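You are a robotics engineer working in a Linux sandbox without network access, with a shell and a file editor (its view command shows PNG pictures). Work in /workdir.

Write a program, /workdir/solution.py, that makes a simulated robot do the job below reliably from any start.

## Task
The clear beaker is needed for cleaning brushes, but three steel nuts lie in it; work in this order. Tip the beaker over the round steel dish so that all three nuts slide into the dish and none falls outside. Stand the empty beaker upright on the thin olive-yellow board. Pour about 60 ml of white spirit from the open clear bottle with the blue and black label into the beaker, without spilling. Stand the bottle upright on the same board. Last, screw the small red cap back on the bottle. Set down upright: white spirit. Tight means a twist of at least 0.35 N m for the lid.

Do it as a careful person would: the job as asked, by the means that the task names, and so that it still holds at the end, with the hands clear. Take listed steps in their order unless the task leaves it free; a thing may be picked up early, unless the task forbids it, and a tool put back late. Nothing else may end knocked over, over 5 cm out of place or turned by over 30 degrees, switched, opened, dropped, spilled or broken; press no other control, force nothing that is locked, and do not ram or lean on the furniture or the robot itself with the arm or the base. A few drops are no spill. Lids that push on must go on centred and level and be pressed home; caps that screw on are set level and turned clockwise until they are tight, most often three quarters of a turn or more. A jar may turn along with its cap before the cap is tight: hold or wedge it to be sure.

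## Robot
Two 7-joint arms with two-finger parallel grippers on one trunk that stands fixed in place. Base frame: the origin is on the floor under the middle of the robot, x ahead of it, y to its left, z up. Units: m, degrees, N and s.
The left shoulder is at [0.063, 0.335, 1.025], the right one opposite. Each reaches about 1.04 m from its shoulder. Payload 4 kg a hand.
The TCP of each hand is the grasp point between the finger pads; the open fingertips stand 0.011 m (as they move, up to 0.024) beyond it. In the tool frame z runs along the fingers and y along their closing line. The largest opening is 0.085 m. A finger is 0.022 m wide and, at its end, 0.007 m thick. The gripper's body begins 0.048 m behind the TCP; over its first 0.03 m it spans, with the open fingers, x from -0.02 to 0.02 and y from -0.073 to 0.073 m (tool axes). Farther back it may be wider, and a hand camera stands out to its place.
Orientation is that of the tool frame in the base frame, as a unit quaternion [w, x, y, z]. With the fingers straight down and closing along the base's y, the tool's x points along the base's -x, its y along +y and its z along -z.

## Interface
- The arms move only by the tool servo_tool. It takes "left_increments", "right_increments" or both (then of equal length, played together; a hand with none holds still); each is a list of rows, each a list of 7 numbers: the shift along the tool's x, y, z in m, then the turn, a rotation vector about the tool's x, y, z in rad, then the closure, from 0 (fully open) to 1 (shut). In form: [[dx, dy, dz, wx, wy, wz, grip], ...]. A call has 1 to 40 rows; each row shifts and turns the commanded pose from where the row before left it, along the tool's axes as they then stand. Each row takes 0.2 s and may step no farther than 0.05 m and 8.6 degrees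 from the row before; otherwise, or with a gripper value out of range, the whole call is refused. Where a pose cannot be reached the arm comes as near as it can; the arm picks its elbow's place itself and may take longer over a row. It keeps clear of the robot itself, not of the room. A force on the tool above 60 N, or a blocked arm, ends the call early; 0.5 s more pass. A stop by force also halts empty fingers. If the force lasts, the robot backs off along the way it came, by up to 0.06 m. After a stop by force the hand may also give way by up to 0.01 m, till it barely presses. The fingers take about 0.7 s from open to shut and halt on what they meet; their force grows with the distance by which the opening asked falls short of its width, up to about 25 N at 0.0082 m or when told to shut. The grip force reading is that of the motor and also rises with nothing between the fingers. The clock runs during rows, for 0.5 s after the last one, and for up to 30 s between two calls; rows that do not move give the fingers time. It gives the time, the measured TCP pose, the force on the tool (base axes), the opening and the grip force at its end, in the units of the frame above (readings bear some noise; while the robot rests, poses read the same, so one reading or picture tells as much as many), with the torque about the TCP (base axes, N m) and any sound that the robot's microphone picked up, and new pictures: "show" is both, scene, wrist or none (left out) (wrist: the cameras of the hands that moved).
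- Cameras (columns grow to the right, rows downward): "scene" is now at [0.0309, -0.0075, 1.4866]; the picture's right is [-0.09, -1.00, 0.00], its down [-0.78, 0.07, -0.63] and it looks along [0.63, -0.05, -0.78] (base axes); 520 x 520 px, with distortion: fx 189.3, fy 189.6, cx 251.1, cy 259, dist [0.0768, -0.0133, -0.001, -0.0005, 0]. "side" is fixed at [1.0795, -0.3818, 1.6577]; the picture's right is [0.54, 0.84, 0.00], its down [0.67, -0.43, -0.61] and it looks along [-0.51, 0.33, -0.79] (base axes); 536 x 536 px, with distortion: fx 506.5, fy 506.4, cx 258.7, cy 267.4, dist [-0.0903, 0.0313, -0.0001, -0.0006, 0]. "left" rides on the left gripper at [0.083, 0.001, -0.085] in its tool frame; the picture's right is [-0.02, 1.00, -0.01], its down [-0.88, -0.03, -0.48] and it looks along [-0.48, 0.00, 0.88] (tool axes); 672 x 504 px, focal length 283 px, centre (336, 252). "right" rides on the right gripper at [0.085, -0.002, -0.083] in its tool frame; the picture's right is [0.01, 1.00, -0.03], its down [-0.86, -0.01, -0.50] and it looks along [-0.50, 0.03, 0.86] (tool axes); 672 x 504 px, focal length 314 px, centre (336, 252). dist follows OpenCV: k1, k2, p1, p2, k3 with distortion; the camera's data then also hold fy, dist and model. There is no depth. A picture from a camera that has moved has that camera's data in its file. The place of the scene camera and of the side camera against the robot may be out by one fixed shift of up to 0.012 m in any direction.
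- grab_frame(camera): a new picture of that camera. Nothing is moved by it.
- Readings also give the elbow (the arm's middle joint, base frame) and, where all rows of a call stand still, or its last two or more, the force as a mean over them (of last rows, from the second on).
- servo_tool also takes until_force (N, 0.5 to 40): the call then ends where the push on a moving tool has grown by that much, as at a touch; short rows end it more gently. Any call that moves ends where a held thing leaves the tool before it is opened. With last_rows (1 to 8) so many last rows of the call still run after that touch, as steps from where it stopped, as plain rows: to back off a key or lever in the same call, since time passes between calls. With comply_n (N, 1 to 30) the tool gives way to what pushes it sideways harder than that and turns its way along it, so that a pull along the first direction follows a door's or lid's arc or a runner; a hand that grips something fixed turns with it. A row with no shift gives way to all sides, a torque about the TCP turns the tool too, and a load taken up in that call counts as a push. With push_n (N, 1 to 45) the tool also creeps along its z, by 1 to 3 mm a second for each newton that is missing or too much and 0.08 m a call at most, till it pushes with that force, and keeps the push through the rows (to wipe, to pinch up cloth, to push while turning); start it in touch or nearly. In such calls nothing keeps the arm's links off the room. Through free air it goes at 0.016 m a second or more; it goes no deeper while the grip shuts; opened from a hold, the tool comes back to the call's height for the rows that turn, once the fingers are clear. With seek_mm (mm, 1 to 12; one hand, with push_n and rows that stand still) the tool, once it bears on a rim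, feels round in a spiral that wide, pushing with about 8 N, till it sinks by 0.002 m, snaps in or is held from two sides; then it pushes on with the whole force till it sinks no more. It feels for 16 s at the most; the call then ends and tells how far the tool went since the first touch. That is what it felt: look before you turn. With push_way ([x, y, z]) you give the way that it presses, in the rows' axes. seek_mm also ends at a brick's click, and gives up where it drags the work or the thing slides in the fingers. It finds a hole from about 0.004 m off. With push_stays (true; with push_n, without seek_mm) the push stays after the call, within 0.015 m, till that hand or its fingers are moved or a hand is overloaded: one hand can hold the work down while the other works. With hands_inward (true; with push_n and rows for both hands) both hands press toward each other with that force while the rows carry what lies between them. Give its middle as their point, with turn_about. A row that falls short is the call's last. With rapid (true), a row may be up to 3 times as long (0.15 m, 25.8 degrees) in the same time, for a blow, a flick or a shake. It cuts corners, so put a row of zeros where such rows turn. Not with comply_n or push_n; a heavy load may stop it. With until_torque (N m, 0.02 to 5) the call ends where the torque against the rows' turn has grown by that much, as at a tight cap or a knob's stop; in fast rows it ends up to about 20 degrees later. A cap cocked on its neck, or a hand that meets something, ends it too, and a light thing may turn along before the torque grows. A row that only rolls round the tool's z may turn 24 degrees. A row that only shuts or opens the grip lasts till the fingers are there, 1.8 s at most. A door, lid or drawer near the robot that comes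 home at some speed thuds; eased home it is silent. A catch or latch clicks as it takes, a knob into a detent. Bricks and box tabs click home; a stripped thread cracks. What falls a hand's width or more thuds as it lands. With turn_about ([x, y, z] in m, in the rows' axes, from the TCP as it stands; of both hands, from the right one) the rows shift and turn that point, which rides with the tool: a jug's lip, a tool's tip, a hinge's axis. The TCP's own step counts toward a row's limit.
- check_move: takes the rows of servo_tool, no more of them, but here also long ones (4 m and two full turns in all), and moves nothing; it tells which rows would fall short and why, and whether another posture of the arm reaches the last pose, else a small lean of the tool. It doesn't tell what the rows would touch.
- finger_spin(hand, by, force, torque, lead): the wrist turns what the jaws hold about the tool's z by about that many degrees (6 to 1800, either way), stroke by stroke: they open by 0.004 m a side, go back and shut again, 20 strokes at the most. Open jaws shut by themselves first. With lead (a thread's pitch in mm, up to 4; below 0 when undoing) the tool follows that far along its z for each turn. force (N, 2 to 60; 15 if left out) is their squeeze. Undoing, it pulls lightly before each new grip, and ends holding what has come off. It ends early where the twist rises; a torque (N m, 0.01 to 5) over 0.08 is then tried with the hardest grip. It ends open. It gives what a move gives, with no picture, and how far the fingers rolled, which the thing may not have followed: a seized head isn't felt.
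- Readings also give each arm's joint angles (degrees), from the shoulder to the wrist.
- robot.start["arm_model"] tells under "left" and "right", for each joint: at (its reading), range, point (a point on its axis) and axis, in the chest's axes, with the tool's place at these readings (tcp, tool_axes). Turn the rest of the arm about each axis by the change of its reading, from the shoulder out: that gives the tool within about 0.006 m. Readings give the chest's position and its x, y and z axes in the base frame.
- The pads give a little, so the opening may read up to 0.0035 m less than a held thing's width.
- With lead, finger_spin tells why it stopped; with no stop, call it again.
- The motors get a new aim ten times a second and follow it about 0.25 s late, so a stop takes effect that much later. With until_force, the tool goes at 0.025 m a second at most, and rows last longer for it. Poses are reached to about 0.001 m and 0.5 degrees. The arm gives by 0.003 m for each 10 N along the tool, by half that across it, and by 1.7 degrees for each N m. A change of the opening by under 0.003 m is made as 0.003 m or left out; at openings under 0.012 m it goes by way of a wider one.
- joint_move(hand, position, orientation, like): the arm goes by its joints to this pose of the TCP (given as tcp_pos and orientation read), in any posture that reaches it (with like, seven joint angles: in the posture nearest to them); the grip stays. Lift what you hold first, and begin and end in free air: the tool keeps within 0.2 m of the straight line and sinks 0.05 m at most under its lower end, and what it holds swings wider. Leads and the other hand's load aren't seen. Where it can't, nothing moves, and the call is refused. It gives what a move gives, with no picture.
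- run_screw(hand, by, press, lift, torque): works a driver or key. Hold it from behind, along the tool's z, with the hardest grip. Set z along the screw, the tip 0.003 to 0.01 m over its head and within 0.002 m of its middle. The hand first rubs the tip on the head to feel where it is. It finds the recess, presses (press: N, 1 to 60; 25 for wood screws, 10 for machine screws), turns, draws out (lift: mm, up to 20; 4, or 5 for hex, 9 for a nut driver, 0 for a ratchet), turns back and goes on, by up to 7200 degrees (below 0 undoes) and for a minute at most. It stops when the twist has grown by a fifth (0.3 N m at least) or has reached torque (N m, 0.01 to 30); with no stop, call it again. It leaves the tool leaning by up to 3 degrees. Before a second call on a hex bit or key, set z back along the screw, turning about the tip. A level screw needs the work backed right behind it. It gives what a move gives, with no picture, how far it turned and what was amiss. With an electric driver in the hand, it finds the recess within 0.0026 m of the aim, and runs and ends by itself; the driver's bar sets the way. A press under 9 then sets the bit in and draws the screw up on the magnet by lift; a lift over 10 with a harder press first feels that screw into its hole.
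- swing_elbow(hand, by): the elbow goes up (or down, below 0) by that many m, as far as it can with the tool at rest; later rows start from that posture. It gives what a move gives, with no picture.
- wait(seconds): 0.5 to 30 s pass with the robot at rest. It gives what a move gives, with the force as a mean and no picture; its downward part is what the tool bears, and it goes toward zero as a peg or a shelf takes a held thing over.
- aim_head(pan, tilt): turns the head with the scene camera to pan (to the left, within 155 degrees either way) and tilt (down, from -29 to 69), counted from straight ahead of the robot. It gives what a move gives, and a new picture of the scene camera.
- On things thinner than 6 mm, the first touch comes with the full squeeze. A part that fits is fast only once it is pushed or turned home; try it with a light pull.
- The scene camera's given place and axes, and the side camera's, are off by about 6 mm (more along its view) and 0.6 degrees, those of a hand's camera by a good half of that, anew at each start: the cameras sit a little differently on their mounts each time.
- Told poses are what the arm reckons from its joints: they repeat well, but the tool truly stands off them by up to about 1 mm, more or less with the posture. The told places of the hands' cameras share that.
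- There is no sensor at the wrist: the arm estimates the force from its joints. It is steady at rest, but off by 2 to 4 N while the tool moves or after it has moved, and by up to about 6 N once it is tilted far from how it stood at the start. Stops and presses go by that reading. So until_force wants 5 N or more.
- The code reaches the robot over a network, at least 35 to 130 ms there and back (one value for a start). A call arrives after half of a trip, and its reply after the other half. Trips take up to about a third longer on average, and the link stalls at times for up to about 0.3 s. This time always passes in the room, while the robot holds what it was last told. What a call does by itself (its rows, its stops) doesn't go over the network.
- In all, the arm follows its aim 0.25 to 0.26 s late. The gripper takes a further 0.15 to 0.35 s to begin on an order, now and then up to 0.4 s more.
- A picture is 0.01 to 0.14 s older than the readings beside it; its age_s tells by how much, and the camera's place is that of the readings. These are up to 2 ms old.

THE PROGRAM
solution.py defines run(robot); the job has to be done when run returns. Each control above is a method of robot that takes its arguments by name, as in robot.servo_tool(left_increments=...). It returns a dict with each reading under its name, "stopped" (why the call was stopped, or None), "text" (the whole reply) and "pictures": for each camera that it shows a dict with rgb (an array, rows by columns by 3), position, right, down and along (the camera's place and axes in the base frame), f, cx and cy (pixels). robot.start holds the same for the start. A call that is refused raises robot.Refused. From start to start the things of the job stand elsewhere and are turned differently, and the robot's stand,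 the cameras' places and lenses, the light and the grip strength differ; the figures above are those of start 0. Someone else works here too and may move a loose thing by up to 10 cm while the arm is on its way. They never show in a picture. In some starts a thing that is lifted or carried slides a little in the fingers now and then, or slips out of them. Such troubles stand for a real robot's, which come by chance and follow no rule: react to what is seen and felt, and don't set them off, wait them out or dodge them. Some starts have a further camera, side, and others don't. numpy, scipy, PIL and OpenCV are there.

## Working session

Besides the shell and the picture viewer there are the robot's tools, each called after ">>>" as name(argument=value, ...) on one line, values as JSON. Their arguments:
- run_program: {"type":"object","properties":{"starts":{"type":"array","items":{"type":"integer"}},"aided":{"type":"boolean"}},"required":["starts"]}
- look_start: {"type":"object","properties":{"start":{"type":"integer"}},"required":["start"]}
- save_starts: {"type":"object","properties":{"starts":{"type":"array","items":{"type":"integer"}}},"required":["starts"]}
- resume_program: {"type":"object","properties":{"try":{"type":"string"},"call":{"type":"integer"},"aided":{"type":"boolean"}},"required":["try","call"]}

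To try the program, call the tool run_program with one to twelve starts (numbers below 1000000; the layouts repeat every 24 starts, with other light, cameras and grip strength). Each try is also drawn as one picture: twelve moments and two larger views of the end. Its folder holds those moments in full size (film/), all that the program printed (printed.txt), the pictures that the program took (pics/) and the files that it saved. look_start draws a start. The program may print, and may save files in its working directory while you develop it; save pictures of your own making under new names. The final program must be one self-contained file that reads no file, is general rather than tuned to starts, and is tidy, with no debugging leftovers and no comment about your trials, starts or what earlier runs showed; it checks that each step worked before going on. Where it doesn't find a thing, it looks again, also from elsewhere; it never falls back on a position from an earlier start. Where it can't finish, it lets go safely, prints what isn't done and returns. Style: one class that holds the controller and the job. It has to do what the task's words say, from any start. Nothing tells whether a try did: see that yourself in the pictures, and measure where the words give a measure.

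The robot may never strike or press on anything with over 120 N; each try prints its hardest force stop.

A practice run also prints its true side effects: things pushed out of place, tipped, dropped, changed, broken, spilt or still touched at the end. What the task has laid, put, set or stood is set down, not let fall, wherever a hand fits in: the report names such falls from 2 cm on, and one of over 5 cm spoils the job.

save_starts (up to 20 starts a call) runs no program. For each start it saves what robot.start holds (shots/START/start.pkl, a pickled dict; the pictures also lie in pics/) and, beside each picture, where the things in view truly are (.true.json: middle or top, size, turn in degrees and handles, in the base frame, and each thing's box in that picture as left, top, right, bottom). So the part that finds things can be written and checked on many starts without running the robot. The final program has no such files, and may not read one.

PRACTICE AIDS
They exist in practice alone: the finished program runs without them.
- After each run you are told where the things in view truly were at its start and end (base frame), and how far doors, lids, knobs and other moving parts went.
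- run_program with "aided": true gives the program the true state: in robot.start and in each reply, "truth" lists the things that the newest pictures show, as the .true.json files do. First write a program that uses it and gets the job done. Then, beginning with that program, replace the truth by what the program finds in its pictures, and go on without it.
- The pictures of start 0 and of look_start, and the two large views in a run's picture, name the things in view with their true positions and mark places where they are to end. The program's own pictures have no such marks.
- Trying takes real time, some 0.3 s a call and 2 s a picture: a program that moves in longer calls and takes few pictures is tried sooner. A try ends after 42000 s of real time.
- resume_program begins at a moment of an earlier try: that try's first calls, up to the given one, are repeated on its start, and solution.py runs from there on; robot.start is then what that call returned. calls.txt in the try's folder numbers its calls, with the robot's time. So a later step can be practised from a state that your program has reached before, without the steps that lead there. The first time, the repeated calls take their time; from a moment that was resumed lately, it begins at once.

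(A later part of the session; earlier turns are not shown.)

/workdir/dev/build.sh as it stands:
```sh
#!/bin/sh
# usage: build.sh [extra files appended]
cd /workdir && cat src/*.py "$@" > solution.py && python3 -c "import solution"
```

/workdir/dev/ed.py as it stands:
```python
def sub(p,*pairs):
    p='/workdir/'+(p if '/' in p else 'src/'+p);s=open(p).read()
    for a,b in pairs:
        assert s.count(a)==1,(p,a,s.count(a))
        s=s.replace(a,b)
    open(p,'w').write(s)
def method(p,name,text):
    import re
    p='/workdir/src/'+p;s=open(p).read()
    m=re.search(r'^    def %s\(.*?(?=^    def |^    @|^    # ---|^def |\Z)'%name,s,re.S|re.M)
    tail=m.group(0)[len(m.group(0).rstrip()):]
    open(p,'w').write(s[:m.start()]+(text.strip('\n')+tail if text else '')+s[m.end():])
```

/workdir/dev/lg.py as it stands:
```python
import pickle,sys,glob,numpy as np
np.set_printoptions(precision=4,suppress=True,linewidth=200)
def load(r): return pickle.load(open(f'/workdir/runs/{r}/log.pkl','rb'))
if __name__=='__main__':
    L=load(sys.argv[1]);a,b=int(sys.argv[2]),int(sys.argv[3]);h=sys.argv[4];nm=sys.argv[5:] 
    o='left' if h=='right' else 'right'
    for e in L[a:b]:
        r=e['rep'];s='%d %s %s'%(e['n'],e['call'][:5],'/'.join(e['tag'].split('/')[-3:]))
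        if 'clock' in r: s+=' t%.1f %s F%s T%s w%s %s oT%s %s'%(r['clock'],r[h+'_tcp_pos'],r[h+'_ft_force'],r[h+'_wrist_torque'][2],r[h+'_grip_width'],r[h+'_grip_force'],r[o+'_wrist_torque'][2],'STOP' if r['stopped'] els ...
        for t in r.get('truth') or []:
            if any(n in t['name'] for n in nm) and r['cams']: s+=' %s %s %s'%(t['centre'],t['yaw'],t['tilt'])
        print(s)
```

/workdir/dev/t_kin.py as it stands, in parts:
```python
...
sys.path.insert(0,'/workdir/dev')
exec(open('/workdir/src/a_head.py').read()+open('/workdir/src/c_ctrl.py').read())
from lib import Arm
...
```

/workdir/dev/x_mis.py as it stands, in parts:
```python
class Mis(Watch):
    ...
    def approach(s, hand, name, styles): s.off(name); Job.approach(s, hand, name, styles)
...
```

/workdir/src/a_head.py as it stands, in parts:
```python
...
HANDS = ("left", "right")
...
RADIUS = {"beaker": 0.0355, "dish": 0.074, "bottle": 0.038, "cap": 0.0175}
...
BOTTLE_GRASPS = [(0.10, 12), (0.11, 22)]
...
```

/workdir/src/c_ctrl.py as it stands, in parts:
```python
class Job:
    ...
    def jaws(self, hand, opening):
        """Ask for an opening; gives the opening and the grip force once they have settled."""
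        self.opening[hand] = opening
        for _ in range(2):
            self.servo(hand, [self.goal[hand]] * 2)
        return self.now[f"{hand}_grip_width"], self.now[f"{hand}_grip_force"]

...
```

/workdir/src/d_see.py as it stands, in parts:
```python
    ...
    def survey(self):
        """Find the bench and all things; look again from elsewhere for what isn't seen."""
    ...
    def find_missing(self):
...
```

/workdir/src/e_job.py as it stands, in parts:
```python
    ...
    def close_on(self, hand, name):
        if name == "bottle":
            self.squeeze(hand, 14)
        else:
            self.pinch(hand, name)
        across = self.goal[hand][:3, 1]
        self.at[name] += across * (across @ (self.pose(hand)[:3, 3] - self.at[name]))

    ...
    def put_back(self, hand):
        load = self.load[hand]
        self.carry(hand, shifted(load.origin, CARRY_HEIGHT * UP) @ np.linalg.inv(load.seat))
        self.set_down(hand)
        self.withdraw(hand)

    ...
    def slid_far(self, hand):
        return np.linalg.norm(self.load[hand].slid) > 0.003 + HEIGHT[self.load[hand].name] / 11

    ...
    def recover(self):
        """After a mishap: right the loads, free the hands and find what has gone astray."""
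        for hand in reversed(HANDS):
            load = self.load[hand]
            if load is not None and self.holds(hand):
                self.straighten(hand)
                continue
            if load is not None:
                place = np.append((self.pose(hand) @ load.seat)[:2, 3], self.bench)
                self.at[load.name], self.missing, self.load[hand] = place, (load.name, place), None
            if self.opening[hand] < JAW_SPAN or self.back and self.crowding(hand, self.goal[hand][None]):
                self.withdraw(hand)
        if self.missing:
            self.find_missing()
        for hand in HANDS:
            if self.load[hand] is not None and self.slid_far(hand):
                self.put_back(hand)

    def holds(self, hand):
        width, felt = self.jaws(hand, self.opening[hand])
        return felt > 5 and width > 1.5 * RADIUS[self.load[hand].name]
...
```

```bash
cd /workdir/dev && python3 - <<'E'
from lg import *
L=load('021_start1')
for n in (185,186,187,188,221,222,223,224):
    e=L[n]; print(n, np.array(e['kw']['left_increments'])[:,6], (1-np.array(e['kw']['left_increments'])[0,6])*.085, e['rep']['stopped'], e['rep'].get('heard'))
print({k:v for k,v in L[223]['rep'].items() if k not in('truth','cams')})
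E
python3 lg.py 021_start1 228 245 left bottle | cut -c1-200; ls ../runs/021_start1; cat ../runs/021_start1/calls.txt | sed -n 220,226p | cut -c1-300
```

```text
185 [0.1941 0.1941] 0.0685 None None
186 [0.1941 0.1941] 0.0685 None None
187 [0.2529 0.2529] 0.0635 None None
188 [0.2529 0.2529] 0.0635 None None
221 [0.1941 0.1941] 0.0685 None None
222 [0.1941 0.1941] 0.0685 None None
223 [0.2529 0.2529] 0.0635 stopped in row 2 (left hand): the held thing left the tool; the commanded pose is now the measured one crack
224 [0.2529 0.2529] 0.0635 None None
{'stopped': 'stopped in row 2 (left hand): the held thing left the tool; the commanded pose is now the measured one', 'clock': 456.0, 'left_tcp_pos': [0.6287, -0.1201, 0.8542], 'left_orientation': [0.047, 0.775, -0.06, 0.628], 'left_ft_force': [-0.8, -4.0, -0.5], 'left_mean force': [-1.31, -3.2, -0.24], 'left_wrist_torque': [0.16, -0.27, 0.78], 'left_grip_width': 0.0663, 'left_grip_force': 0.7, 'left_joint angles': [60.0, 63.4, 6.0, 96.4, -54.3, -61.1, 13.4], 'left_elbow': [0.253, 0.0071, 1.213], 'right_tcp_pos': [0.5001, -0.3302, 1.0997], 'right_orientation': [0.001, 0.94, 0.003, 0.342], 'right_ft_force': [-1.7, -2.7, -1.8], 'right_mean force': [-1.79, -2.81, -1.79], 'right_wrist_torque': [0.22, -0.24, 0.26], 'right_grip_width': 0.0851, 'right_grip_force': 0.1, 'right_joint angles': [-0.5, -7.6, -0.1, 117.0, -0.6, 30.6, 1.1], 'right_elbow': [0.0049, -0.335, 1.4421], "left joints allow a turn about the tool's z of": [350.0, -290.0], 'chest position': [-0.0001, 0.0, 1.0249], 'chest axes': [[1.0, 0.0, 0.0], [0.0, 1.0, 0.0], [0.0, 0.0, 1.0]], 'head pan, tilt': [15.3, 53.7], 'heard': 'crack', 'stopped in row 2 (left hand)': 'the held thing left the tool; the commanded pose is now the measured one'}
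228 joint cap_bottle/travel/swing_to t463.2 [0.5298, -0.1053, 0.9646] F[-2.0, -4.5, -1.1] T0.68 w0.0851 0.0 oT0.25 
229 joint approach/travel/swing_to t464.0 [0.5298, -0.1053, 0.9645] F[-2.0, -4.5, -1.0] T0.69 w0.0851 0.1 oT0.25 
230 grab_ approach/approach/look [0.63, -0.12, 0.892] -170.0 0
231 servo move/servo/servo t466.2 [0.5595, -0.1094, 0.8544] F[-1.8, -4.4, 0.1] T0.89 w0.0851 0.1 oT0.27 
232 grab_ approach/approach/look [0.63, -0.12, 0.892] -170.0 0
233 servo move/servo/servo t468.7 [0.6311, -0.1201, 0.8537] F[-4.5, -3.3, -0.7] T0.73 w0.0851 0.1 oT0.26 
234 servo jaws/servo/servo t470.1 [0.6309, -0.1203, 0.8537] F[-4.4, -3.4, -0.6] T0.79 w0.0693 0.0 oT0.27 
235 servo jaws/servo/servo t471.0 [0.6309, -0.1203, 0.8537] F[-4.5, -3.4, -0.6] T0.77 w0.0693 0.1 oT0.28 
236 servo jaws/servo/servo t472.2 [0.6308, -0.1202, 0.8542] F[-4.5, -3.4, 0.2] T0.8 w0.0634 6.6 oT0.26 
237 servo jaws/servo/servo t473.1 [0.6308, -0.1202, 0.8542] F[-4.4, -3.5, 0.6] T0.79 w0.0634 6.9 oT0.28 
238 joint take_cap/travel/swing_to t479.2 [0.6308, -0.1202, 0.8542] F[-4.5, -3.5, 1.1] T0.8 w0.0634 6.7 oT0.03 
239 grab_ take_cap/take_cap/look [0.63, -0.12, 0.892] -171.0 0
240 servo move/servo/servo t481.1 [0.6308, -0.1202, 0.8542] F[-4.5, -3.5, 1.0] T0.81 w0.0634 6.6 oT-0.02 
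241 grab_ take_cap/take_cap/look [0.63, -0.12, 0.892] -171.0 0
242 servo move/servo/servo t483.1 [0.6308, -0.1202, 0.8542] F[-4.4, -3.4, 1.1] T0.77 w0.0634 6.9 oT-0.15 
243 grab_ take_cap/take_cap/look [0.63, -0.12, 0.892] -171.0 0
244 servo jaws/servo/servo t485.4 [0.6308, -0.1202, 0.8542] F[-4.3, -3.6, 1.0] T0.8 w0.0634 6.7 oT-0.13 
calls.txt
film
film.png
log.pkl
pics
printed.txt
solution.py
220 451.5 s servo_tool
221 452.8 s servo_tool
222 453.8 s servo_tool
223 456.0 s servo_tool
224 456.9 s servo_tool
225 458.3 s servo_tool
226 459.2 s servo_tool
```

```bash
cd /workdir/dev && python3 - <<'E'
from lg import *
import os
for r in sorted(os.listdir('../runs')):
    if r[:3] not in('017','018','021','016'): continue
    try: L=load(r)
    except Exception: continue
    s=''
    for e in L:
        if 'squeeze' in e['tag']:
            h='left' if 'left_increments' in e['kw'] else 'right'
            rp=e['rep']
            s+=' %s%.1f:%.1f/%.0f%s%s'%(h[0],(1-e['kw'][h+'_increments'][0][6])*85,rp[h+'_grip_width']*1e3,rp[h+'_grip_force'],'S' if rp['stopped'] else '','!CRACK' if rp.get('heard') else '')
    print(r,s)
E
```

```text
016_start14 
016_start15  r68.5:70.7/6 r64.4:68.0/13 l68.5:70.3/6 l64.8:68.0/13
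016_start16  r68.5:69.9/6 r64.6:67.3/13 l68.5:69.6/6 l64.2:67.0/14
016_start17  r68.5:71.0/6 r64.8:68.8/13 l68.5:70.7/7 l65.1:69.2/13
016_start18  r68.5:69.3/5 r64.2:66.5/13 l68.5:70.0/7 l64.9:67.5/14
016_start19  r68.5:71.1/7 r65.1:68.9/13 l68.5:70.0/6 l64.5:67.5/13
016_start20  r68.5:70.9/7 r65.1:68.8/14 l68.5:70.5/6 l64.6:68.0/12
016_start21  r68.5:70.8/7 r64.9:68.9/13 l68.5:70.8/6 l64.3:68.0/13
016_start22  r68.5:76.0/2S r63.5:66.5/15 l68.5:69.2/4 l63.5:66.0/11
016_start23  r68.5:65.9/16 r68.5:69.9/4 r63.5:66.9/12 l68.5:72.0/6S l64.5:67.6/11 l61.4:66.3/14
016_start28  r68.5:71.2/0S r63.5:66.0/14 l68.5:69.5/5 l63.9:66.5/14
016_start29  r68.5:69.9/8 r65.3:68.1/14 l68.5:69.9/5 l64.1:67.1/13
017_start11  r68.5:66.5/19 l68.5:70.4/8 l65.4:68.9/14 l68.5:71.2/7 l65.1:68.9/15 l68.5:70.7/7 l65.1:68.3/15 l68.5:70.7/7 l65.0:68.9/14 l68.5:70.7/7 l65.1:68.9/15
017_start13  r68.5:72.4/1S r63.5:67.1/15 l68.5:70.4/5S l64.0:67.1/13
017_start14  r68.5:71.2/7 r65.1:69.2/14 l68.5:70.4/9 l65.4:68.4/13
017_start21  r68.5:70.8/7 r64.9:68.9/12 l68.5:70.8/7 l65.1:68.9/13
017_start23  r68.5:71.6/4S r63.7:66.9/11 r60.6:65.5/15 l68.5:69.5/5 l63.8:67.3/11 l60.7:65.9/15
017_start3  r68.5:70.0/6 r64.2:68.0/11 r61.1:66.4/16 l68.5:70.0/4 l63.5:66.9/12
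018_start0  r68.5:71.1/6 r68.5:71.1/6 r64.4:68.9/14 r64.4:68.9/13 l68.5:70.8/6 l68.5:70.8/5 l64.1:68.3/13 l64.1:68.3/13
018_start11  r68.5:71.2/6S r68.5:70.4/5 r63.8:67.2/13 r63.8:67.2/14 l68.5:70.4/8 l68.5:70.7/8 l65.4:69.2/13 l65.4:69.2/13
018_start15  r68.5:70.7/6 r68.5:71.1/6 r64.3:68.0/14 r64.3:68.0/14 l68.5:70.3/7 l68.5:70.3/7 l65.0:68.0/13 l65.0:68.0/13
018_start20  r68.5:71.2/8 r68.5:71.2/8 r65.3:69.2/12 r65.3:69.2/12 l68.5:70.5/7 l68.5:70.5/7 l65.0:68.8/12 l65.0:68.8/12
018_start22  r68.5:70.0/8 r68.5:70.0/9 r65.4:68.0/14 r65.4:68.0/13 l68.5:70.0/5 l68.5:70.0/6 l64.5:66.8/12 l64.5:66.8/12 l68.5:69.5/5 l68.5:69.5/5 l64.1:66.5/13 l64.1:66.5/13 l68.5:70.0/7 l68.5:70.0/7 l65.0:67.7/14 l65.0:67.7/14 l68.5:69.5/7 l68.5:70.0/6 l64.4:66.8/15 l64.4:66.8/15 l68.5:69.5/5 l68.5:69.5/5 l63.8:66.5/12 l63.8:66.5/12
018_start4  r68.5:70.0/6 r68.5:70.0/6 r64.5:67.3/15 r64.5:67.3/15 l68.5:70.0/5 l68.5:69.7/5 l63.9:66.6/14 l63.9:66.6/14
018_start5  r68.5:70.8/5 r68.5:70.8/5 r64.0:67.6/12 r64.0:67.6/13 l68.5:70.0/5 l68.5:70.0/4 l63.6:67.6/10 l63.6:67.6/10 l60.5:66.0/16 l60.5:66.0/16
018_start9  r68.5:70.5/8 r68.5:70.5/8 r65.3:68.4/14 r65.3:68.4/14 l68.5:70.5/6 l68.5:70.5/5 l64.2:67.2/13 l64.2:67.2/14 l68.5:70.5/5S l68.5:70.8/0S l63.5:66.3/12 l63.5:66.3/13 l68.5:78.3/0S l68.5:69.3/4 l63.6:66.0/13 l63.6:66.0/13 l68.5:72.3/0S l68.5:69.6/3 l63.5:66.0/13 l63.5:66.0/13 l68.5:69.3/4 l68.5:69.3/4 l63.8:66.3/11 l63.8:66.3/12
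021_start1  r68.5:69.6/2S r68.5:69.6/3 r63.5:65.7/12 r63.5:65.7/12 l68.5:68.6/4 l68.5:68.6/4 l63.5:66.0/10 l63.5:65.7/12 l68.5:69.3/3 l68.5:69.3/3 l63.5:66.3/1S!CRACK l63.5:64.0/6 l68.5:69.3/0 l68.5:69.3/0 l63.5:63.4/7 l63.5:63.4/7
021_start17 
021_start19 
021_start6 
021_start8  r68.5:70.8/5 r68.5:70.8/5 r64.2:67.1/14 r64.2:67.1/13 l68.5:70.0/6 l68.5:70.0/5 l64.1:67.5/13 l64.1:67.5/12 l68.5:70.4/3 l68.5:70.0/5 l64.0:67.1/11 l64.0:67.1/12
021_start9 
```

```bash
cd /workdir
cat > dev/x_sq.py <<'E'
def main(s):
    s.survey(); s.approach('right','bottle',BOTTLE_GRASPS)
    r=s.robot.r
    def call(ops):
        rep=r.servo_tool(right_increments=[[0]*6+[1-o/85] for o in ops])
        return ' %.1f/%.0f%s%s'%(rep['right_grip_width']*1e3,rep['right_grip_force'],'S' if rep['stopped'] else '','!'+rep['heard'] if rep.get('heard') else '')
    for name,pol,n in (('A',[[77.5]*2,[74.4]*2,[71.3]*2,[68.2]*2,[65.1]*2,[65.1]*2],7),('B',[[77.5,74.4,71.3,68.2,65.1,65.1],[65.1]*2],8),('C',[[68.5]*2,[65.1]*2,[65.1]*2],6)):
        out=[]
        for i in range(n):
            out.append(''.join(call(p) for p in pol)); call([85,85])
        print(name,' |'.join(out))
E
dev/build.sh dev/wrap.py dev/x_sq.py
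```

```text
(no output)
```

>>> run_program(starts=[1,23,13,22])

```text
start 1: the program ran to its end; ended at 201 s after 116 calls; force stops 0; side effects: white spirit broken; the hand isn't clear of white spirit; picture: runs/022_start1/film.png
truly, at the start (base frame, m): lab beaker middle [0.733, -0.012, 0.814], turned 149.0 degrees; steel parts dish middle [0.603, 0.489, 0.788], turned 120.0 degrees; steel nut middle [0.724, 0.003, 0.774], turned 149.0 degrees; painted hardboard offcut middle [0.621, -0.056, 0.769], turned 0.0 degrees; white spirit bottle middle [0.841, -0.162, 0.888], turned -161.0 degrees
truly, at the end (base frame, m): lab beaker middle [0.733, -0.012, 0.814], turned 149.0 degrees; steel parts dish middle [0.603, 0.489, 0.788], turned 120.0 degrees; steel nut middle [0.724, 0.003, 0.774], turned 149.0 degrees; painted hardboard offcut middle [0.621, -0.056, 0.769], turned 0.0 degrees; white spirit bottle middle [0.846, -0.161, 0.888], turned -153.0 degrees; extractor plug middle [0.982, -0.142, 0.882], turned -84.0 degrees; lid middle [0.655, -0.219, 0.778], turned -122.0 degrees; extractor cord middle [1.016, -0.068, 0.779]; drill plug middle [0.96, 0.077, 0.882], turned -84.0 degrees; extractor switch middle [0.867, 0.258, 1.056], turned to -0.0 degrees (shut 0.0, open 50.0); filter door middle [0.87, 0.378, 0.968], turned to 0.0 degrees (shut 0.0, open 110.0); filter cartridge middle [1.204, -0.025, 0.812], turned -49.0 degrees; extractor fan middle [0.957, 0.206, 0.967], turned to 0.0 degrees (shut 0.0, open 360.0)
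truly, parts that move: extractor switch turns from 0 (shut) to 50 (open) degrees: -0 at the start, -0 to -0 on the way, -0 at the end; filter door turns from 0 (shut) to 110 (open) degrees: 0 at the start, 0 to 0 on the way, 0 at the end; extractor fan turns from 0 (shut) to 360 (open) degrees: 0 at the start, 0 to 0 on the way, 0 at the end
A  78.5/0 74.2/1 70.9/6 70.3/9S 67.7/15 67.7/15 | 78.5/0 74.2/0 71.9/2S 70.0/6S 67.3/0S!crack 65.7/5 | 77.2/0 74.2/0 71.3/0 68.3/1 66.3/2S 65.7/0 | 77.9/0 75.2/0 71.9/0 68.0/0 65.3/4 65.3/4 | 77.9/0 73.9/0 71.3/0 68.0/0 61.1/0 66.0/2S | 77.9/0 75.2/0 71.9/0 68.0/0 65.3/3 65.3/4 | 77.2/0 74.2/0 71.3/0 68.3/0 66.0/3 66.0/2
B  65.3/4 65.3/4 | 65.3/4 65.3/4 | 65.3/4 65.3/4 | 65.3/4 65.3/4 | 65.3/4 65.3/4 | 65.3/4 65.3/4 | 65.3/4 65.3/4 | 66.0/3 66.0/3
C  68.3/0 65.7/4 65.7/4 | 68.3/0 66.0/3 66.0/2 | 68.6/0 65.7/3 65.7/4 | 68.3/0 66.0/3 66.0/3 | 68.6/0 65.7/3 65.7/3 | 68.3/0 66.0/3 66.0/2
calls 19 clock 71.7 real 399

start 23: the program ran to its end; ended at 218 s after 116 calls; force stops 0; side effects: the hand isn't clear of white spirit; picture: runs/022_start23/film.png
truly, at the start (base frame, m): lab beaker middle [0.676, 0.093, 0.814], turned -164.0 degrees; steel parts dish middle [0.678, 0.349, 0.788], turned 149.0 degrees; painted hardboard offcut middle [0.621, -0.09, 0.769], turned 126.0 degrees; white spirit bottle middle [0.818, -0.298, 0.888], turned 168.0 degrees; lid middle [0.611, -0.256, 0.778], turned -74.0 degrees
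truly, at the end (base frame, m): lab beaker middle [0.676, 0.093, 0.814], turned -164.0 degrees; steel parts dish middle [0.678, 0.349, 0.788], turned 149.0 degrees; painted hardboard offcut middle [0.621, -0.09, 0.769], turned 126.0 degrees; white spirit bottle middle [0.826, -0.298, 0.888], turned 168.0 degrees; extractor plug middle [0.943, -0.187, 0.882], turned -84.0 degrees; lid middle [0.611, -0.256, 0.778], turned -74.0 degrees; extractor cord middle [0.976, -0.113, 0.779]; drill plug middle [0.919, 0.032, 0.882], turned -84.0 degrees; filter door middle [0.829, 0.333, 0.968], turned to 0.0 degrees (shut 0.0, open 110.0); extractor switch middle [0.826, 0.213, 1.056], turned to -0.0 degrees (shut 0.0, open 50.0); filter cartridge middle [1.148, -0.048, 0.812], turned -124.0 degrees; dust drawer middle [0.868, 0.329, 0.839], slid to 0.0 (shut 0.0, open 0.09)
truly, parts that move: filter door turns from 0 (shut) to 110 (open) degrees: 0 at the start, 0 to 0 on the way, 0 at the end; extractor switch turns from 0 (shut) to 50 (open) degrees: -0 at the start, -0 to -0 on the way, -0 at the end; dust drawer slides from 0 (shut) to 90 (open) mm: 0 at the start, 0 to 0 on the way, 0 at the end
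A  78.1/0 73.9/0 71.6/2 72.0/0 68.0/8 67.6/8 | 77.1/0 74.5/0 72.0/1 71.6/0S 68.0/8 67.6/9 | 77.1/0 74.5/0 72.0/1 78.1/0 68.0/9 68.0/8 | 77.1/0 74.5/0 72.0/1 71.6/1S 67.6/9 67.6/9 | 77.1/0 74.5/0 72.0/1 65.9/16 68.0/8 68.0/8 | 78.1/0 74.9/0 72.0/0S 65.9/16 68.0/8 67.6/8 | 77.1/0 74.5/0 72.0/1 65.5/16 68.0/9 68.0/8
B  68.0/10 67.6/8 | 68.0/9 67.6/9 | 67.6/9 67.6/9 | 67.6/10 67.6/10 | 68.0/8 68.0/8 | 68.0/9 68.0/9 | 67.6/9 67.6/10 | 67.6/8 67.6/9
C  69.5/5 67.6/9 67.6/8 | 69.9/4 68.0/9 68.0/8 | 69.9/4 68.0/9 68.0/9 | 69.5/4 67.6/9 67.6/9 | 69.9/4 67.6/9 67.6/9 | 69.9/4 68.0/9 68.0/9
calls 19 clock 71.0 real 456

start 13: the program ran to its end; ended at 216 s after 116 calls; force stops 0; side effects: the hand isn't clear of white spirit; picture: runs/022_start13/film.png
truly, at the start (base frame, m): lab beaker middle [0.608, 0.073, 0.809], turned 47.0 degrees; steel parts dish middle [0.749, 0.279, 0.783], turned 113.0 degrees; steel nut middle [0.624, 0.079, 0.77], turned 47.0 degrees; painted hardboard offcut middle [0.626, -0.202, 0.764], turned -77.0 degrees; white spirit bottle middle [0.694, -0.373, 0.883], turned 73.0 degrees; lid middle [0.578, -0.354, 0.773], turned -135.0 degrees; extractor switch middle [0.881, 0.077, 1.051], turned to -0.0 degrees (shut 0.0, open 50.0)
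truly, at the end (base frame, m): lab beaker middle [0.608, 0.073, 0.809], turned 47.0 degrees; steel parts dish middle [0.749, 0.279, 0.783], turned 113.0 degrees; painted hardboard offcut middle [0.626, -0.202, 0.764], turned -77.0 degrees; white spirit bottle middle [0.698, -0.376, 0.883], turned 81.0 degrees; lid middle [0.578, -0.354, 0.773], turned -135.0 degrees; extractor plug middle [0.93, -0.337, 0.877], turned -94.0 degrees; extractor cord middle [0.975, -0.269, 0.774]; drill plug middle [0.944, -0.117, 0.877], turned -94.0 degrees
truly, parts that move: extractor switch turns from 0 (shut) to 50 (open) degrees: -0 at the start, -0 to -0 on the way, -0 at the end; filter door turns from 0 (shut) to 110 (open) degrees: 0 at the start, 0 to 0 on the way, 0 at the end; dust drawer slides from 0 (shut) to 90 (open) mm: 0 at the start, 0 to 0 on the way, 0 at the end; extractor fan turns from 0 (shut) to 360 (open) degrees: 0 at the start, 0 to 0 on the way, 0 at the end
A  78.1/0 74.4/1 73.3/2S 70.0/6 68.0/12 68.0/11 | 78.1/0 74.8/0 71.9/3 70.0/7 68.0/12 68.0/12 | 78.1/0 74.8/0 71.9/4 70.4/5 68.0/11 68.0/12 | 78.1/0 74.8/0 71.5/3 70.0/6 68.0/12 68.0/12 | 78.1/0 74.8/0 71.9/3 70.0/5 68.4/10 68.0/10 | 78.1/0 74.8/0 71.5/3 70.0/6 68.0/10 68.0/10 | 78.1/0 74.8/0 71.3/3 70.4/6 68.0/10 68.0/10
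B  67.5/10 67.5/10 | 67.5/8 67.5/8 | 68.0/9 67.5/10 | 67.1/10 67.1/10 | 67.5/10 67.5/10 | 68.0/9 67.5/9 | 67.5/9 67.5/9 | 67.5/10 67.5/10
C  70.0/4 67.5/9 67.5/9 | 70.0/4 67.5/9 67.5/9 | 70.0/5 67.5/10 67.5/10 | 70.0/4 67.5/9 67.5/10 | 70.0/4 67.5/10 67.5/10 | 70.0/4 67.5/9 67.5/9
calls 19 clock 71.1 real 459

start 22: the program ran to its end; ended at 213 s after 116 calls; force stops 0; side effects: the hand isn't clear of white spirit; picture: runs/022_start22/film.png
truly, at the start (base frame, m): lab beaker middle [0.626, 0.195, 0.81], turned -105.0 degrees; steel parts dish middle [0.597, 0.477, 0.784], turned -100.0 degrees; painted hardboard offcut middle [0.761, 0.006, 0.765], turned 163.0 degrees; white spirit bottle middle [0.869, -0.203, 0.884], turned -144.0 degrees
truly, at the end (base frame, m): lab beaker middle [0.626, 0.195, 0.81], turned -105.0 degrees; steel parts dish middle [0.597, 0.477, 0.784], turned -100.0 degrees; steel nut middle [0.641, 0.189, 0.77], turned -105.0 degrees; painted hardboard offcut middle [0.761, 0.006, 0.765], turned 163.0 degrees; white spirit bottle middle [0.88, -0.201, 0.884], turned -153.0 degrees; extractor plug middle [1.002, -0.133, 0.878], turned -84.0 degrees; lid middle [0.674, -0.218, 0.774], turned -75.0 degrees; extractor cord middle [1.035, -0.059, 0.775]; drill plug middle [0.977, 0.086, 0.878], turned -84.0 degrees; filter cartridge middle [1.151, -0.03, 0.808], turned -89.0 degrees; extractor switch middle [0.882, 0.266, 1.052], turned to -0.0 degrees (shut 0.0, open 50.0); filter door middle [0.885, 0.385, 0.964], turned to 0.0 degrees (shut 0.0, open 110.0)
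truly, parts that move: extractor switch turns from 0 (shut) to 50 (open) degrees: -0 at the start, -0 to -0 on the way, -0 at the end; filter door turns from 0 (shut) to 110 (open) degrees: 0 at the start, 0 to 0 on the way, 0 at the end
A  78.0/0 74.5/0 71.6/4 69.5/8 68.0/14 68.0/14 | 77.2/0 74.8/1 72.4/3 70.0/8 68.0/15 68.0/15 | 77.2/0 74.5/0 71.6/4 69.5/8 68.0/14 68.0/14 | 77.2/0 74.5/1 71.6/5 69.5/8 68.0/14 68.0/14 | 77.2/0 74.5/0 71.6/5 69.5/8 68.0/14 68.0/13 | 77.2/0 74.5/0 71.6/4 69.5/8 68.0/14 68.0/14 | 77.2/0 74.5/0 71.6/4 69.5/8 68.0/14 68.0/14
B  68.0/14 68.0/14 | 67.7/15 67.7/15 | 68.0/13 67.7/14 | 68.0/13 68.0/14 | 67.7/16 67.7/16 | 68.0/14 68.0/14 | 68.0/14 68.0/14 | 67.7/14 67.7/14
C  70.0/7 67.7/14 67.7/14 | 70.0/7 67.7/13 67.7/14 | 70.0/6 67.7/14 67.7/14 | 70.0/6 67.2/13 67.2/14 | 70.0/5 68.0/11 68.0/10 | 69.5/5 67.7/10 67.7/11
calls 19 clock 71.5 real 449
```

```bash
cd /workdir
python3 - <<'E'
import re
p='/workdir/dev/x_sq.py';s=open(p).read()
a=s.index("    for name,pol,n");b=s.index("        out=[]")
s=s[:a]+"    for name,pol,n in (('D',[[64.5]*2,[64.5]*2],10),('B',[[77,73.8,70.7,67.6,64.5,64.5],[64.5]*2],8)):\n"+s[b:]
open(p,'w').write(s)
E
dev/build.sh dev/wrap.py dev/x_sq.py
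```

```text
(no output)
```

>>> run_program(starts=[1,23,13,28], aided=true)

```text
start 1: the program ran to its end; ended at 158 s after 73 calls; force stops 0; side effects: white spirit broken; the hand isn't clear of white spirit; picture: runs/023_start1/film.png
truly, at the start (base frame, m): lab beaker middle [0.733, -0.012, 0.814], turned 149.0 degrees; steel parts dish middle [0.603, 0.489, 0.788], turned 120.0 degrees; steel nut middle [0.724, 0.003, 0.774], turned 149.0 degrees; painted hardboard offcut middle [0.621, -0.056, 0.769], turned 0.0 degrees; white spirit bottle middle [0.841, -0.162, 0.888], turned -161.0 degrees
truly, at the end (base frame, m): lab beaker middle [0.733, -0.012, 0.814], turned 149.0 degrees; steel parts dish middle [0.603, 0.489, 0.788], turned 120.0 degrees; steel nut middle [0.724, 0.003, 0.774], turned 149.0 degrees; painted hardboard offcut middle [0.621, -0.056, 0.769], turned 0.0 degrees; white spirit bottle middle [0.853, -0.16, 0.888], turned -153.0 degrees; extractor plug middle [0.982, -0.142, 0.882], turned -84.0 degrees; lid middle [0.655, -0.219, 0.778], turned -122.0 degrees; extractor cord middle [1.016, -0.068, 0.779]; drill plug middle [0.96, 0.077, 0.882], turned -84.0 degrees; extractor switch middle [0.867, 0.258, 1.056], turned to -0.0 degrees (shut 0.0, open 50.0); filter door middle [0.87, 0.378, 0.968], turned to 0.0 degrees (shut 0.0, open 110.0); filter cartridge middle [1.204, -0.025, 0.812], turned -49.0 degrees; extractor fan middle [0.957, 0.206, 0.967], turned to 0.0 degrees (shut 0.0, open 360.0)
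truly, parts that move: extractor switch turns from 0 (shut) to 50 (open) degrees: -0 at the start, -0 to -0 on the way, -0 at the end; filter door turns from 0 (shut) to 110 (open) degrees: 0 at the start, 0 to 0 on the way, 0 at the end; extractor fan turns from 0 (shut) to 360 (open) degrees: 0 at the start, 0 to 0 on the way, 0 at the end
D  67.3/14 67.3/13 | 67.3/13 67.3/14 | 66.7/14 66.7/14 | 66.7/15 66.7/15 | 66.7/14 66.7/14 | 66.3/15 66.3/14 | 66.7/12 66.7/12 | 66.7/12 66.7/12 | 66.7/12 66.7/12 | 66.7/11 66.7/11
B  66.3/8 66.3/7 | 66.7/8S!crack 64.7/5 | 67.3/2S 65.7/4 | 68.3/2S 65.7/4 | 64.7/6 64.7/6 | 66.0/2S 60.4/22 | 65.3/4 64.7/4 | 66.0/2S 60.7/0
calls 19 clock 71.2 real 339

start 23: the program ran to its end; ended at 157 s after 73 calls; force stops 0; side effects: the hand isn't clear of white spirit; picture: runs/023_start23/film.png
truly, at the start (base frame, m): lab beaker middle [0.676, 0.093, 0.814], turned -164.0 degrees; steel parts dish middle [0.678, 0.349, 0.788], turned 149.0 degrees; painted hardboard offcut middle [0.621, -0.09, 0.769], turned 126.0 degrees; white spirit bottle middle [0.818, -0.298, 0.888], turned 168.0 degrees; lid middle [0.611, -0.256, 0.778], turned -74.0 degrees
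truly, at the end (base frame, m): lab beaker middle [0.676, 0.093, 0.814], turned -164.0 degrees; steel parts dish middle [0.678, 0.349, 0.788], turned 149.0 degrees; painted hardboard offcut middle [0.621, -0.09, 0.769], turned 126.0 degrees; white spirit bottle middle [0.823, -0.299, 0.888], turned 168.0 degrees; extractor plug middle [0.943, -0.187, 0.882], turned -84.0 degrees; lid middle [0.611, -0.256, 0.778], turned -74.0 degrees; extractor cord middle [0.976, -0.113, 0.779]; drill plug middle [0.919, 0.032, 0.882], turned -84.0 degrees; filter door middle [0.829, 0.333, 0.968], turned to 0.0 degrees (shut 0.0, open 110.0); extractor switch middle [0.826, 0.213, 1.056], turned to -0.0 degrees (shut 0.0, open 50.0); filter cartridge middle [1.148, -0.048, 0.812], turned -124.0 degrees; dust drawer middle [0.868, 0.329, 0.839], slid to 0.0 (shut 0.0, open 0.09)
truly, parts that move: filter door turns from 0 (shut) to 110 (open) degrees: 0 at the start, 0 to 0 on the way, 0 at the end; extractor switch turns from 0 (shut) to 50 (open) degrees: -0 at the start, -0 to -0 on the way, -0 at the end; dust drawer slides from 0 (shut) to 90 (open) mm: 0 at the start, 0 to 0 on the way, 0 at the end
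D  67.3/10 67.3/10 | 67.3/10 67.3/9 | 67.3/10 67.3/10 | 66.9/12 67.3/10 | 67.3/10 67.3/9 | 67.3/9 67.3/10 | 67.3/10 67.3/9 | 66.9/11 67.3/10 | 67.6/10 67.6/9 | 67.3/11 67.3/10
B  67.3/11 67.3/10 | 67.3/10 67.3/9 | 67.6/10 67.6/10 | 67.3/10 67.3/10 | 67.6/9 67.3/9 | 67.6/9 67.6/9 | 67.3/10 67.3/9 | 67.6/10 67.6/10
calls 19 clock 70.9 real 342

start 13: the program ran to its end; ended at 157 s after 73 calls; force stops 0; side effects: the hand isn't clear of white spirit; picture: runs/023_start13/film.png
truly, at the start (base frame, m): lab beaker middle [0.608, 0.073, 0.809], turned 47.0 degrees; steel parts dish middle [0.749, 0.279, 0.783], turned 113.0 degrees; steel nut middle [0.624, 0.079, 0.77], turned 47.0 degrees; painted hardboard offcut middle [0.626, -0.202, 0.764], turned -77.0 degrees; white spirit bottle middle [0.694, -0.373, 0.883], turned 73.0 degrees; lid middle [0.578, -0.354, 0.773], turned -135.0 degrees; extractor switch middle [0.881, 0.077, 1.051], turned to -0.0 degrees (shut 0.0, open 50.0)
truly, at the end (base frame, m): lab beaker middle [0.608, 0.073, 0.809], turned 47.0 degrees; steel parts dish middle [0.749, 0.279, 0.783], turned 113.0 degrees; painted hardboard offcut middle [0.626, -0.202, 0.764], turned -77.0 degrees; white spirit bottle middle [0.7, -0.375, 0.883], turned 81.0 degrees; lid middle [0.578, -0.354, 0.773], turned -135.0 degrees; extractor plug middle [0.93, -0.337, 0.877], turned -94.0 degrees; extractor cord middle [0.975, -0.269, 0.774]; drill plug middle [0.944, -0.117, 0.877], turned -94.0 degrees
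truly, parts that move: extractor switch turns from 0 (shut) to 50 (open) degrees: -0 at the start, -0 to -0 on the way, -0 at the end; filter door turns from 0 (shut) to 110 (open) degrees: 0 at the start, 0 to 0 on the way, 0 at the end; dust drawer slides from 0 (shut) to 90 (open) mm: 0 at the start, 0 to 0 on the way, 0 at the end; extractor fan turns from 0 (shut) to 360 (open) degrees: 0 at the start, 0 to 0 on the way, 0 at the end
D  68.0/13 68.0/14 | 68.0/14 68.0/14 | 68.0/13 68.0/14 | 68.0/13 68.0/13 | 68.0/13 68.0/13 | 67.5/13 67.5/13 | 67.5/12 67.5/12 | 67.1/13 67.5/13 | 67.5/11 67.5/12 | 67.1/13 67.1/12
B  67.1/11 67.1/11 | 67.1/12 67.1/10 | 67.1/11 67.1/11 | 66.9/12 66.9/11 | 67.1/11 67.1/10 | 67.1/11 67.1/11 | 67.5/11 67.5/10 | 66.9/12 67.1/12
calls 19 clock 71.9 real 346

start 28: the program ran to its end; ended at 162 s after 73 calls; force stops 0; side effects: the hand isn't clear of white spirit; picture: runs/023_start28/film.png
truly, at the start (base frame, m): lab beaker middle [0.658, 0.092, 0.804], turned -172.0 degrees; steel parts dish middle [0.817, 0.53, 0.777], turned 116.0 degrees; painted hardboard offcut middle [0.693, -0.092, 0.758], turned -14.0 degrees; white spirit bottle middle [0.816, -0.323, 0.878], turned 4.0 degrees
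truly, at the end (base frame, m): lab beaker middle [0.658, 0.092, 0.804], turned -172.0 degrees; steel parts dish middle [0.817, 0.53, 0.777], turned 116.0 degrees; painted hardboard offcut middle [0.693, -0.092, 0.758], turned -14.0 degrees; white spirit bottle middle [0.827, -0.322, 0.878], turned 16.0 degrees; extractor plug middle [0.98, -0.253, 0.871], turned -92.0 degrees; lid middle [0.646, -0.284, 0.767], turned -110.0 degrees; extractor cord middle [1.023, -0.184, 0.768]; drill plug middle [0.986, -0.033, 0.871], turned -92.0 degrees; filter cartridge middle [1.155, -0.16, 0.801], turned -114.0 degrees
truly, parts that move: extractor switch turns from 0 (shut) to 50 (open) degrees: -0 at the start, -0 to -0 on the way, -0 at the end; filter door turns from 0 (shut) to 110 (open) degrees: 0 at the start, 0 to 0 on the way, 0 at the end
D  68.0/16 68.0/16 | 68.0/16 68.0/16 | 68.0/17 68.0/17 | 68.0/16 68.0/16 | 67.5/16 67.5/16 | 67.5/16 67.5/16 | 67.5/16 67.5/16 | 67.5/16 67.5/16 | 67.5/15 67.5/15 | 67.5/16 67.5/16
B  67.5/15 67.5/15 | 67.5/15 67.5/15 | 67.5/16 67.5/15 | 67.5/13 67.5/14 | 67.5/13 67.5/13 | 66.8/14 66.8/14 | 66.8/13 66.8/13 | 66.8/14 66.8/13
calls 19 clock 72.4 real 322
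```

```bash
cd /workdir/dev
python3 - <<'E'
from ed import *
method('c_ctrl.py','squeeze','''
    def squeeze(self, hand):
        """Grip the thin-walled bottle gently, but in one go: the jaws chatter at a light touch."""
        felt = self.jaws(hand, 2 * RADIUS["bottle"] - 0.0115)[1]
        if 5 < felt < 11:
            felt = self.jaws(hand, self.opening[hand] - 0.0031)[1]
        if felt < 6:
            raise RuntimeError("the bottle is not between the fingers")
''')
sub('e_job.py',('self.squeeze(hand, 14)','self.squeeze(hand)'),
('''        if self.missing:
            self.find_missing()
        for hand in HANDS:
            if self.load[hand] is not None and self.slid_far(hand):
                self.put_back(hand)
''','''        for hand in HANDS:
            if self.load[hand] is not None and (self.missing or self.slid_far(hand)):
                self.put_back(hand)
        if self.missing:
            self.find_missing()
'''))
E
python3 - <<'E'
from lg import *
import os
for r in sorted(os.listdir('../runs')):
    try: L=load(r)
    except Exception: continue
    first={};s=''
    for e in L:
        rp=e['rep']
        for t in rp.get('truth') or []:
            n=t['name']
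            if 'nut' in n: continue
            c=np.array(t['centre'])
            if n not in first: first[n]=c
            elif first[n] is not None and np.linalg.norm(c-first[n])>.008:
                if abs(c[2]-first[n][2])<.004: s+=' %s@%d%s %s'%(n,e['n'],((c-first[n])*1e3).round(),e['tag'][-30:])
                first[n]=None
    if s: print(r,s)
E
```

```text
016_start14  painted hardboard offcut@41[-24. -80.   0.] /put_on_board/carry/move/servo lid@41[-7. -9.  0.] /put_on_board/carry/move/servo white spirit bottle@85[ 55. -53.   2.] approach/move/servo extractor cord@94[9. 0. 0.] approach/move/servo
016_start21  painted hardboard offcut@67[-3. 57.  0.] ur/bring_over/carry/move/servo
019_start13  white spirit bottle@23[10. -5.  2.] le_cap/travel/move/servo/servo
021_start9  steel parts dish@45[14.  5.  0.] r/carry/guide/move/servo/servo
```

```bash
cd /workdir/dev && python3 lg.py 021_start1 256 292 right lid | cut -c1-170; python3 lg.py 021_start1 39 75 left dish | grep grab | cut -c1-150
```

```text
256 servo move/servo/servo t500.1 [0.6277, -0.1265, 1.0493] F[-1.9, -0.4, -2.6] T-0.09 w0.034 42.6 oT0.82 
257 servo lower/servo/servo t502.4 [0.6281, -0.1263, 1.0399] F[-2.6, 0.2, -0.9] T-0.03 w0.034 42.8 oT0.77 STOP
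258 servo seat_cap/servo/servo t513.2 [0.626, -0.1222, 1.0234] F[-1.5, -1.2, -1.0] T-0.05 w0.034 42.3 oT0.95 STOP
259 servo twist/servo/servo t515.4 [0.6229, -0.1189, 1.0227] F[-0.1, -4.2, -2.1] T0.14 w0.034 42.8 oT0.95 
260 servo twist/servo/servo t517.5 [0.6237, -0.1144, 1.0223] F[-0.1, -5.5, -1.0] T0.12 w0.034 42.7 oT0.92 
261 servo jaws/servo/servo t518.9 [0.6223, -0.1121, 1.0217] F[-1.6, -1.8, -1.0] T0.2 w0.0479 0.1 oT0.72 
262 servo jaws/servo/servo t519.8 [0.6224, -0.1121, 1.0217] F[-1.7, -1.9, -1.1] T0.2 w0.0479 0.1 oT0.74 
263 servo twist/servo/servo t523.4 [0.6257, -0.1217, 1.0222] F[-1.0, -0.8, -2.4] T0.12 w0.0479 0.0 oT0.73 
264 servo jaws/servo/servo t524.9 [0.626, -0.122, 1.0223] F[-0.1, -1.4, -2.1] T0.04 w0.0343 44.0 oT0.74 
265 servo jaws/servo/servo t525.9 [0.6259, -0.1218, 1.0223] F[-0.1, -1.4, -1.9] T0.06 w0.0343 44.3 oT0.72 
266 servo twist/servo/servo t528.0 [0.623, -0.1186, 1.0219] F[0.4, -4.2, -0.8] T0.32 w0.0343 44.0 oT0.72 
267 servo twist/servo/servo t530.2 [0.6226, -0.1148, 1.0217] F[1.9, -5.4, 0.5] T0.13 w0.0347 44.0 oT0.75 
268 servo jaws/servo/servo t532.5 [0.6232, -0.1158, 1.0217] F[-1.0, -1.9, -0.9] T0.16 w0.0485 0.1 oT0.81 
269 servo jaws/servo/servo t533.4 [0.6232, -0.1159, 1.0217] F[-1.2, -1.9, -0.9] T0.16 w0.0485 0.0 oT0.81 
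270 servo twist/servo/servo t537.2 [0.6255, -0.1209, 1.0204] F[-1.4, -1.3, -0.6] T0.09 w0.0485 0.0 oT0.79 
271 servo jaws/servo/servo t538.7 [0.6255, -0.1217, 1.0207] F[-0.3, -1.9, 0.1] T0.04 w0.034 43.6 oT0.89 
272 servo jaws/servo/servo t539.7 [0.6255, -0.1217, 1.0207] F[-0.2, -2.0, 0.6] T0.05 w0.034 44.0 oT0.88 
273 servo twist/servo/servo t541.8 [0.6231, -0.1182, 1.0208] F[-0.2, -3.4, 1.5] T0.1 w0.034 44.0 oT0.85 
274 servo twist/servo/servo t545.3 [0.6216, -0.1141, 1.0203] F[0.5, -3.1, -0.4] T0.21 w0.034 43.9 oT1.01 STOP
275 servo jaws/servo/servo t547.2 [0.6215, -0.1136, 1.0203] F[-0.7, -2.1, -1.7] T0.17 w0.0479 0.0 oT0.75 STOP
276 servo jaws/servo/servo t548.1 [0.6215, -0.1136, 1.0203] F[-0.7, -1.8, -1.7] T0.16 w0.0479 0.1 oT0.74 
277 servo twist/servo/servo t551.9 [0.6266, -0.1243, 1.0208] F[-1.9, -0.4, -2.1] T0.0 w0.0479 0.1 oT0.7 
278 servo jaws/servo/servo t553.9 [0.6261, -0.1243, 1.021] F[-3.5, -0.7, 0.1] T0.12 w0.0347 43.5 oT0.57 
279 servo jaws/servo/servo t554.9 [0.6261, -0.1243, 1.021] F[-3.6, -0.6, 0.3] T0.12 w0.0347 43.3 oT0.54 
280 servo twist/servo/servo t556.4 [0.6239, -0.1231, 1.0212] F[-0.8, -2.2, 1.4] T0.58 w0.0347 42.7 oT0.23 STOP
281 servo twist/servo/servo t558.6 [0.6198, -0.1176, 1.0217] F[-4.7, -3.7, 0.0] T1.05 w0.0343 41.1 oT0.32 
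282 servo jaws/servo/servo t559.9 [0.6205, -0.1173, 1.0215] F[-1.2, -1.8, -2.0] T0.21 w0.0479 0.0 oT1.1 
283 servo jaws/servo/servo t560.9 [0.6205, -0.1174, 1.0214] F[-1.2, -1.8, -2.0] T0.22 w0.0479 0.0 oT1.1 
284 servo twist/servo/servo t564.0 [0.6278, -0.1238, 1.0228] F[-2.4, 0.8, -0.8] T-0.1 w0.0485 0.2 oT0.9 
285 servo jaws/servo/servo t565.5 [0.627, -0.1237, 1.0244] F[-4.0, 1.6, 1.1] T-0.13 w0.0347 44.2 oT1.03 
286 servo jaws/servo/servo t566.5 [0.627, -0.1237, 1.0244] F[-4.1, 1.6, 1.2] T-0.12 w0.0347 43.7 oT1.01 
287 servo twist/servo/servo t569.5 [0.6225, -0.1227, 1.0239] F[-2.2, -0.8, -1.5] T-0.07 w0.0343 43.9 oT1.38 STOP
288 servo twist/servo/servo t573.0 [0.6193, -0.118, 1.0239] F[-3.2, -4.2, -0.5] T0.62 w0.0343 43.4 oT0.58 
289 servo jaws/servo/servo t574.3 [0.6198, -0.1163, 1.023] F[-2.1, -1.6, -1.3] T0.24 w0.0624 0.0 oT0.94 
290 servo jaws/servo/servo t575.2 [0.6198, -0.1163, 1.0232] F[-2.2, -1.8, -1.3] T0.27 w0.0624 0.0 oT0.94 
291 servo move/servo/servo t577.2 [0.6191, -0.1169, 1.083] F[-1.7, -1.9, -1.1] T0.25 w0.0624 0.0 oT0.94 
39 grab_ check_load/check_load/look [0.603, 0.489, 0.788] 120.0 0
42 grab_ check_load/check_load/look [0.603, 0.489, 0.788] 120.0 0
44 grab_ check_load/check_load/look [0.603, 0.489, 0.788] 120.0 0
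46 grab_ check_load/check_load/look [0.603, 0.489, 0.788] 120.0 0
47 grab_ bring_over/bring_over/look [0.603, 0.489, 0.788] 120.0 0
52 grab_ find_missing/look_around/look [0.603, 0.489, 0.788] 120.0 0
54 grab_ find_missing/look_around/look [0.603, 0.489, 0.788] 120.0 0
56 grab_ find_missing/look_around/look [0.603, 0.489, 0.788] 120.0 0
59 grab_ check_load/check_load/look [0.603, 0.489, 0.788] 120.0 0
60 grab_ bring_over/bring_over/look [0.603, 0.489, 0.788] 120.0 0
65 grab_ find_missing/look_around/look [0.603, 0.489, 0.788] 120.0 0
67 grab_ find_missing/look_around/look [0.603, 0.489, 0.788] 120.0 0
69 grab_ find_missing/look_around/look [0.603, 0.489, 0.788] 120.0 0
72 grab_ check_load/check_load/look [0.603, 0.489, 0.788] 120.0 0
73 grab_ bring_over/bring_over/look [0.603, 0.489, 0.788] 120.0 0
```

```bash
cd /workdir/dev && cat t_neck.py | head -30; python3 - <<'E'
import sys; sys.path.insert(0,'/workdir')
from lg import *
L=load('021_start1')
for n in (38,47,56,60,69,73):
    st=pickle.loads(L[n]['state']); print(n, st['at'].get('dish'))
E
```

```text
from cur import *
import sys
np.set_printoptions(precision=1,suppress=True,linewidth=200)
def state(r,s):
    j=newjob(r);L=load(r);e=[e for e in L if e['n']==s.n-1][0];vars(j).update(pickle.loads(e['state']));return j
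if __name__=='__main__':
  for r in runs(sys.argv[1]):
    S=hands(shots(r))
    for s in S:
        if s.tag.endswith('pour/look') or ('bring_over' in s.tag and 'pour' in s.tag):
            j=state(r,s);j.now=s.now
            if 'bottle' not in s.T: continue
            t=s.T['bottle'];P=j.pose('right')@j.load['right'].seat;G=j.goal['right']@j.load['right'].seat
            c=carried(P,.1215*UP[None])[0]
            print(r,s.n,s.hand[0],'tilt goal %.1f meas %.1f true %s'%(np.degrees(np.arccos(G[2,2])),np.degrees(np.arccos(P[2,2])),t['tilt']),'cerr',(t['centre']-c)*1e3,'meas-goal neck',(carried(P,.22*UP[None])-carried(G,.22*UP[None]))[0]*1e3,'beaker err',(j.at['beaker']-foot(s.T['beaker']))*1e3 if 'beaker' in s.T else '')
  print(t)
38 [0.6039 0.4892 0.7648]
47 [0.6765 0.4927 0.7648]
56 [0.6545 0.3885 0.7665]
60 [0.6545 0.3885 0.7665]
69 [0.6053 0.4906 0.7649]
73 [0.6028 0.4861 0.7664]
```

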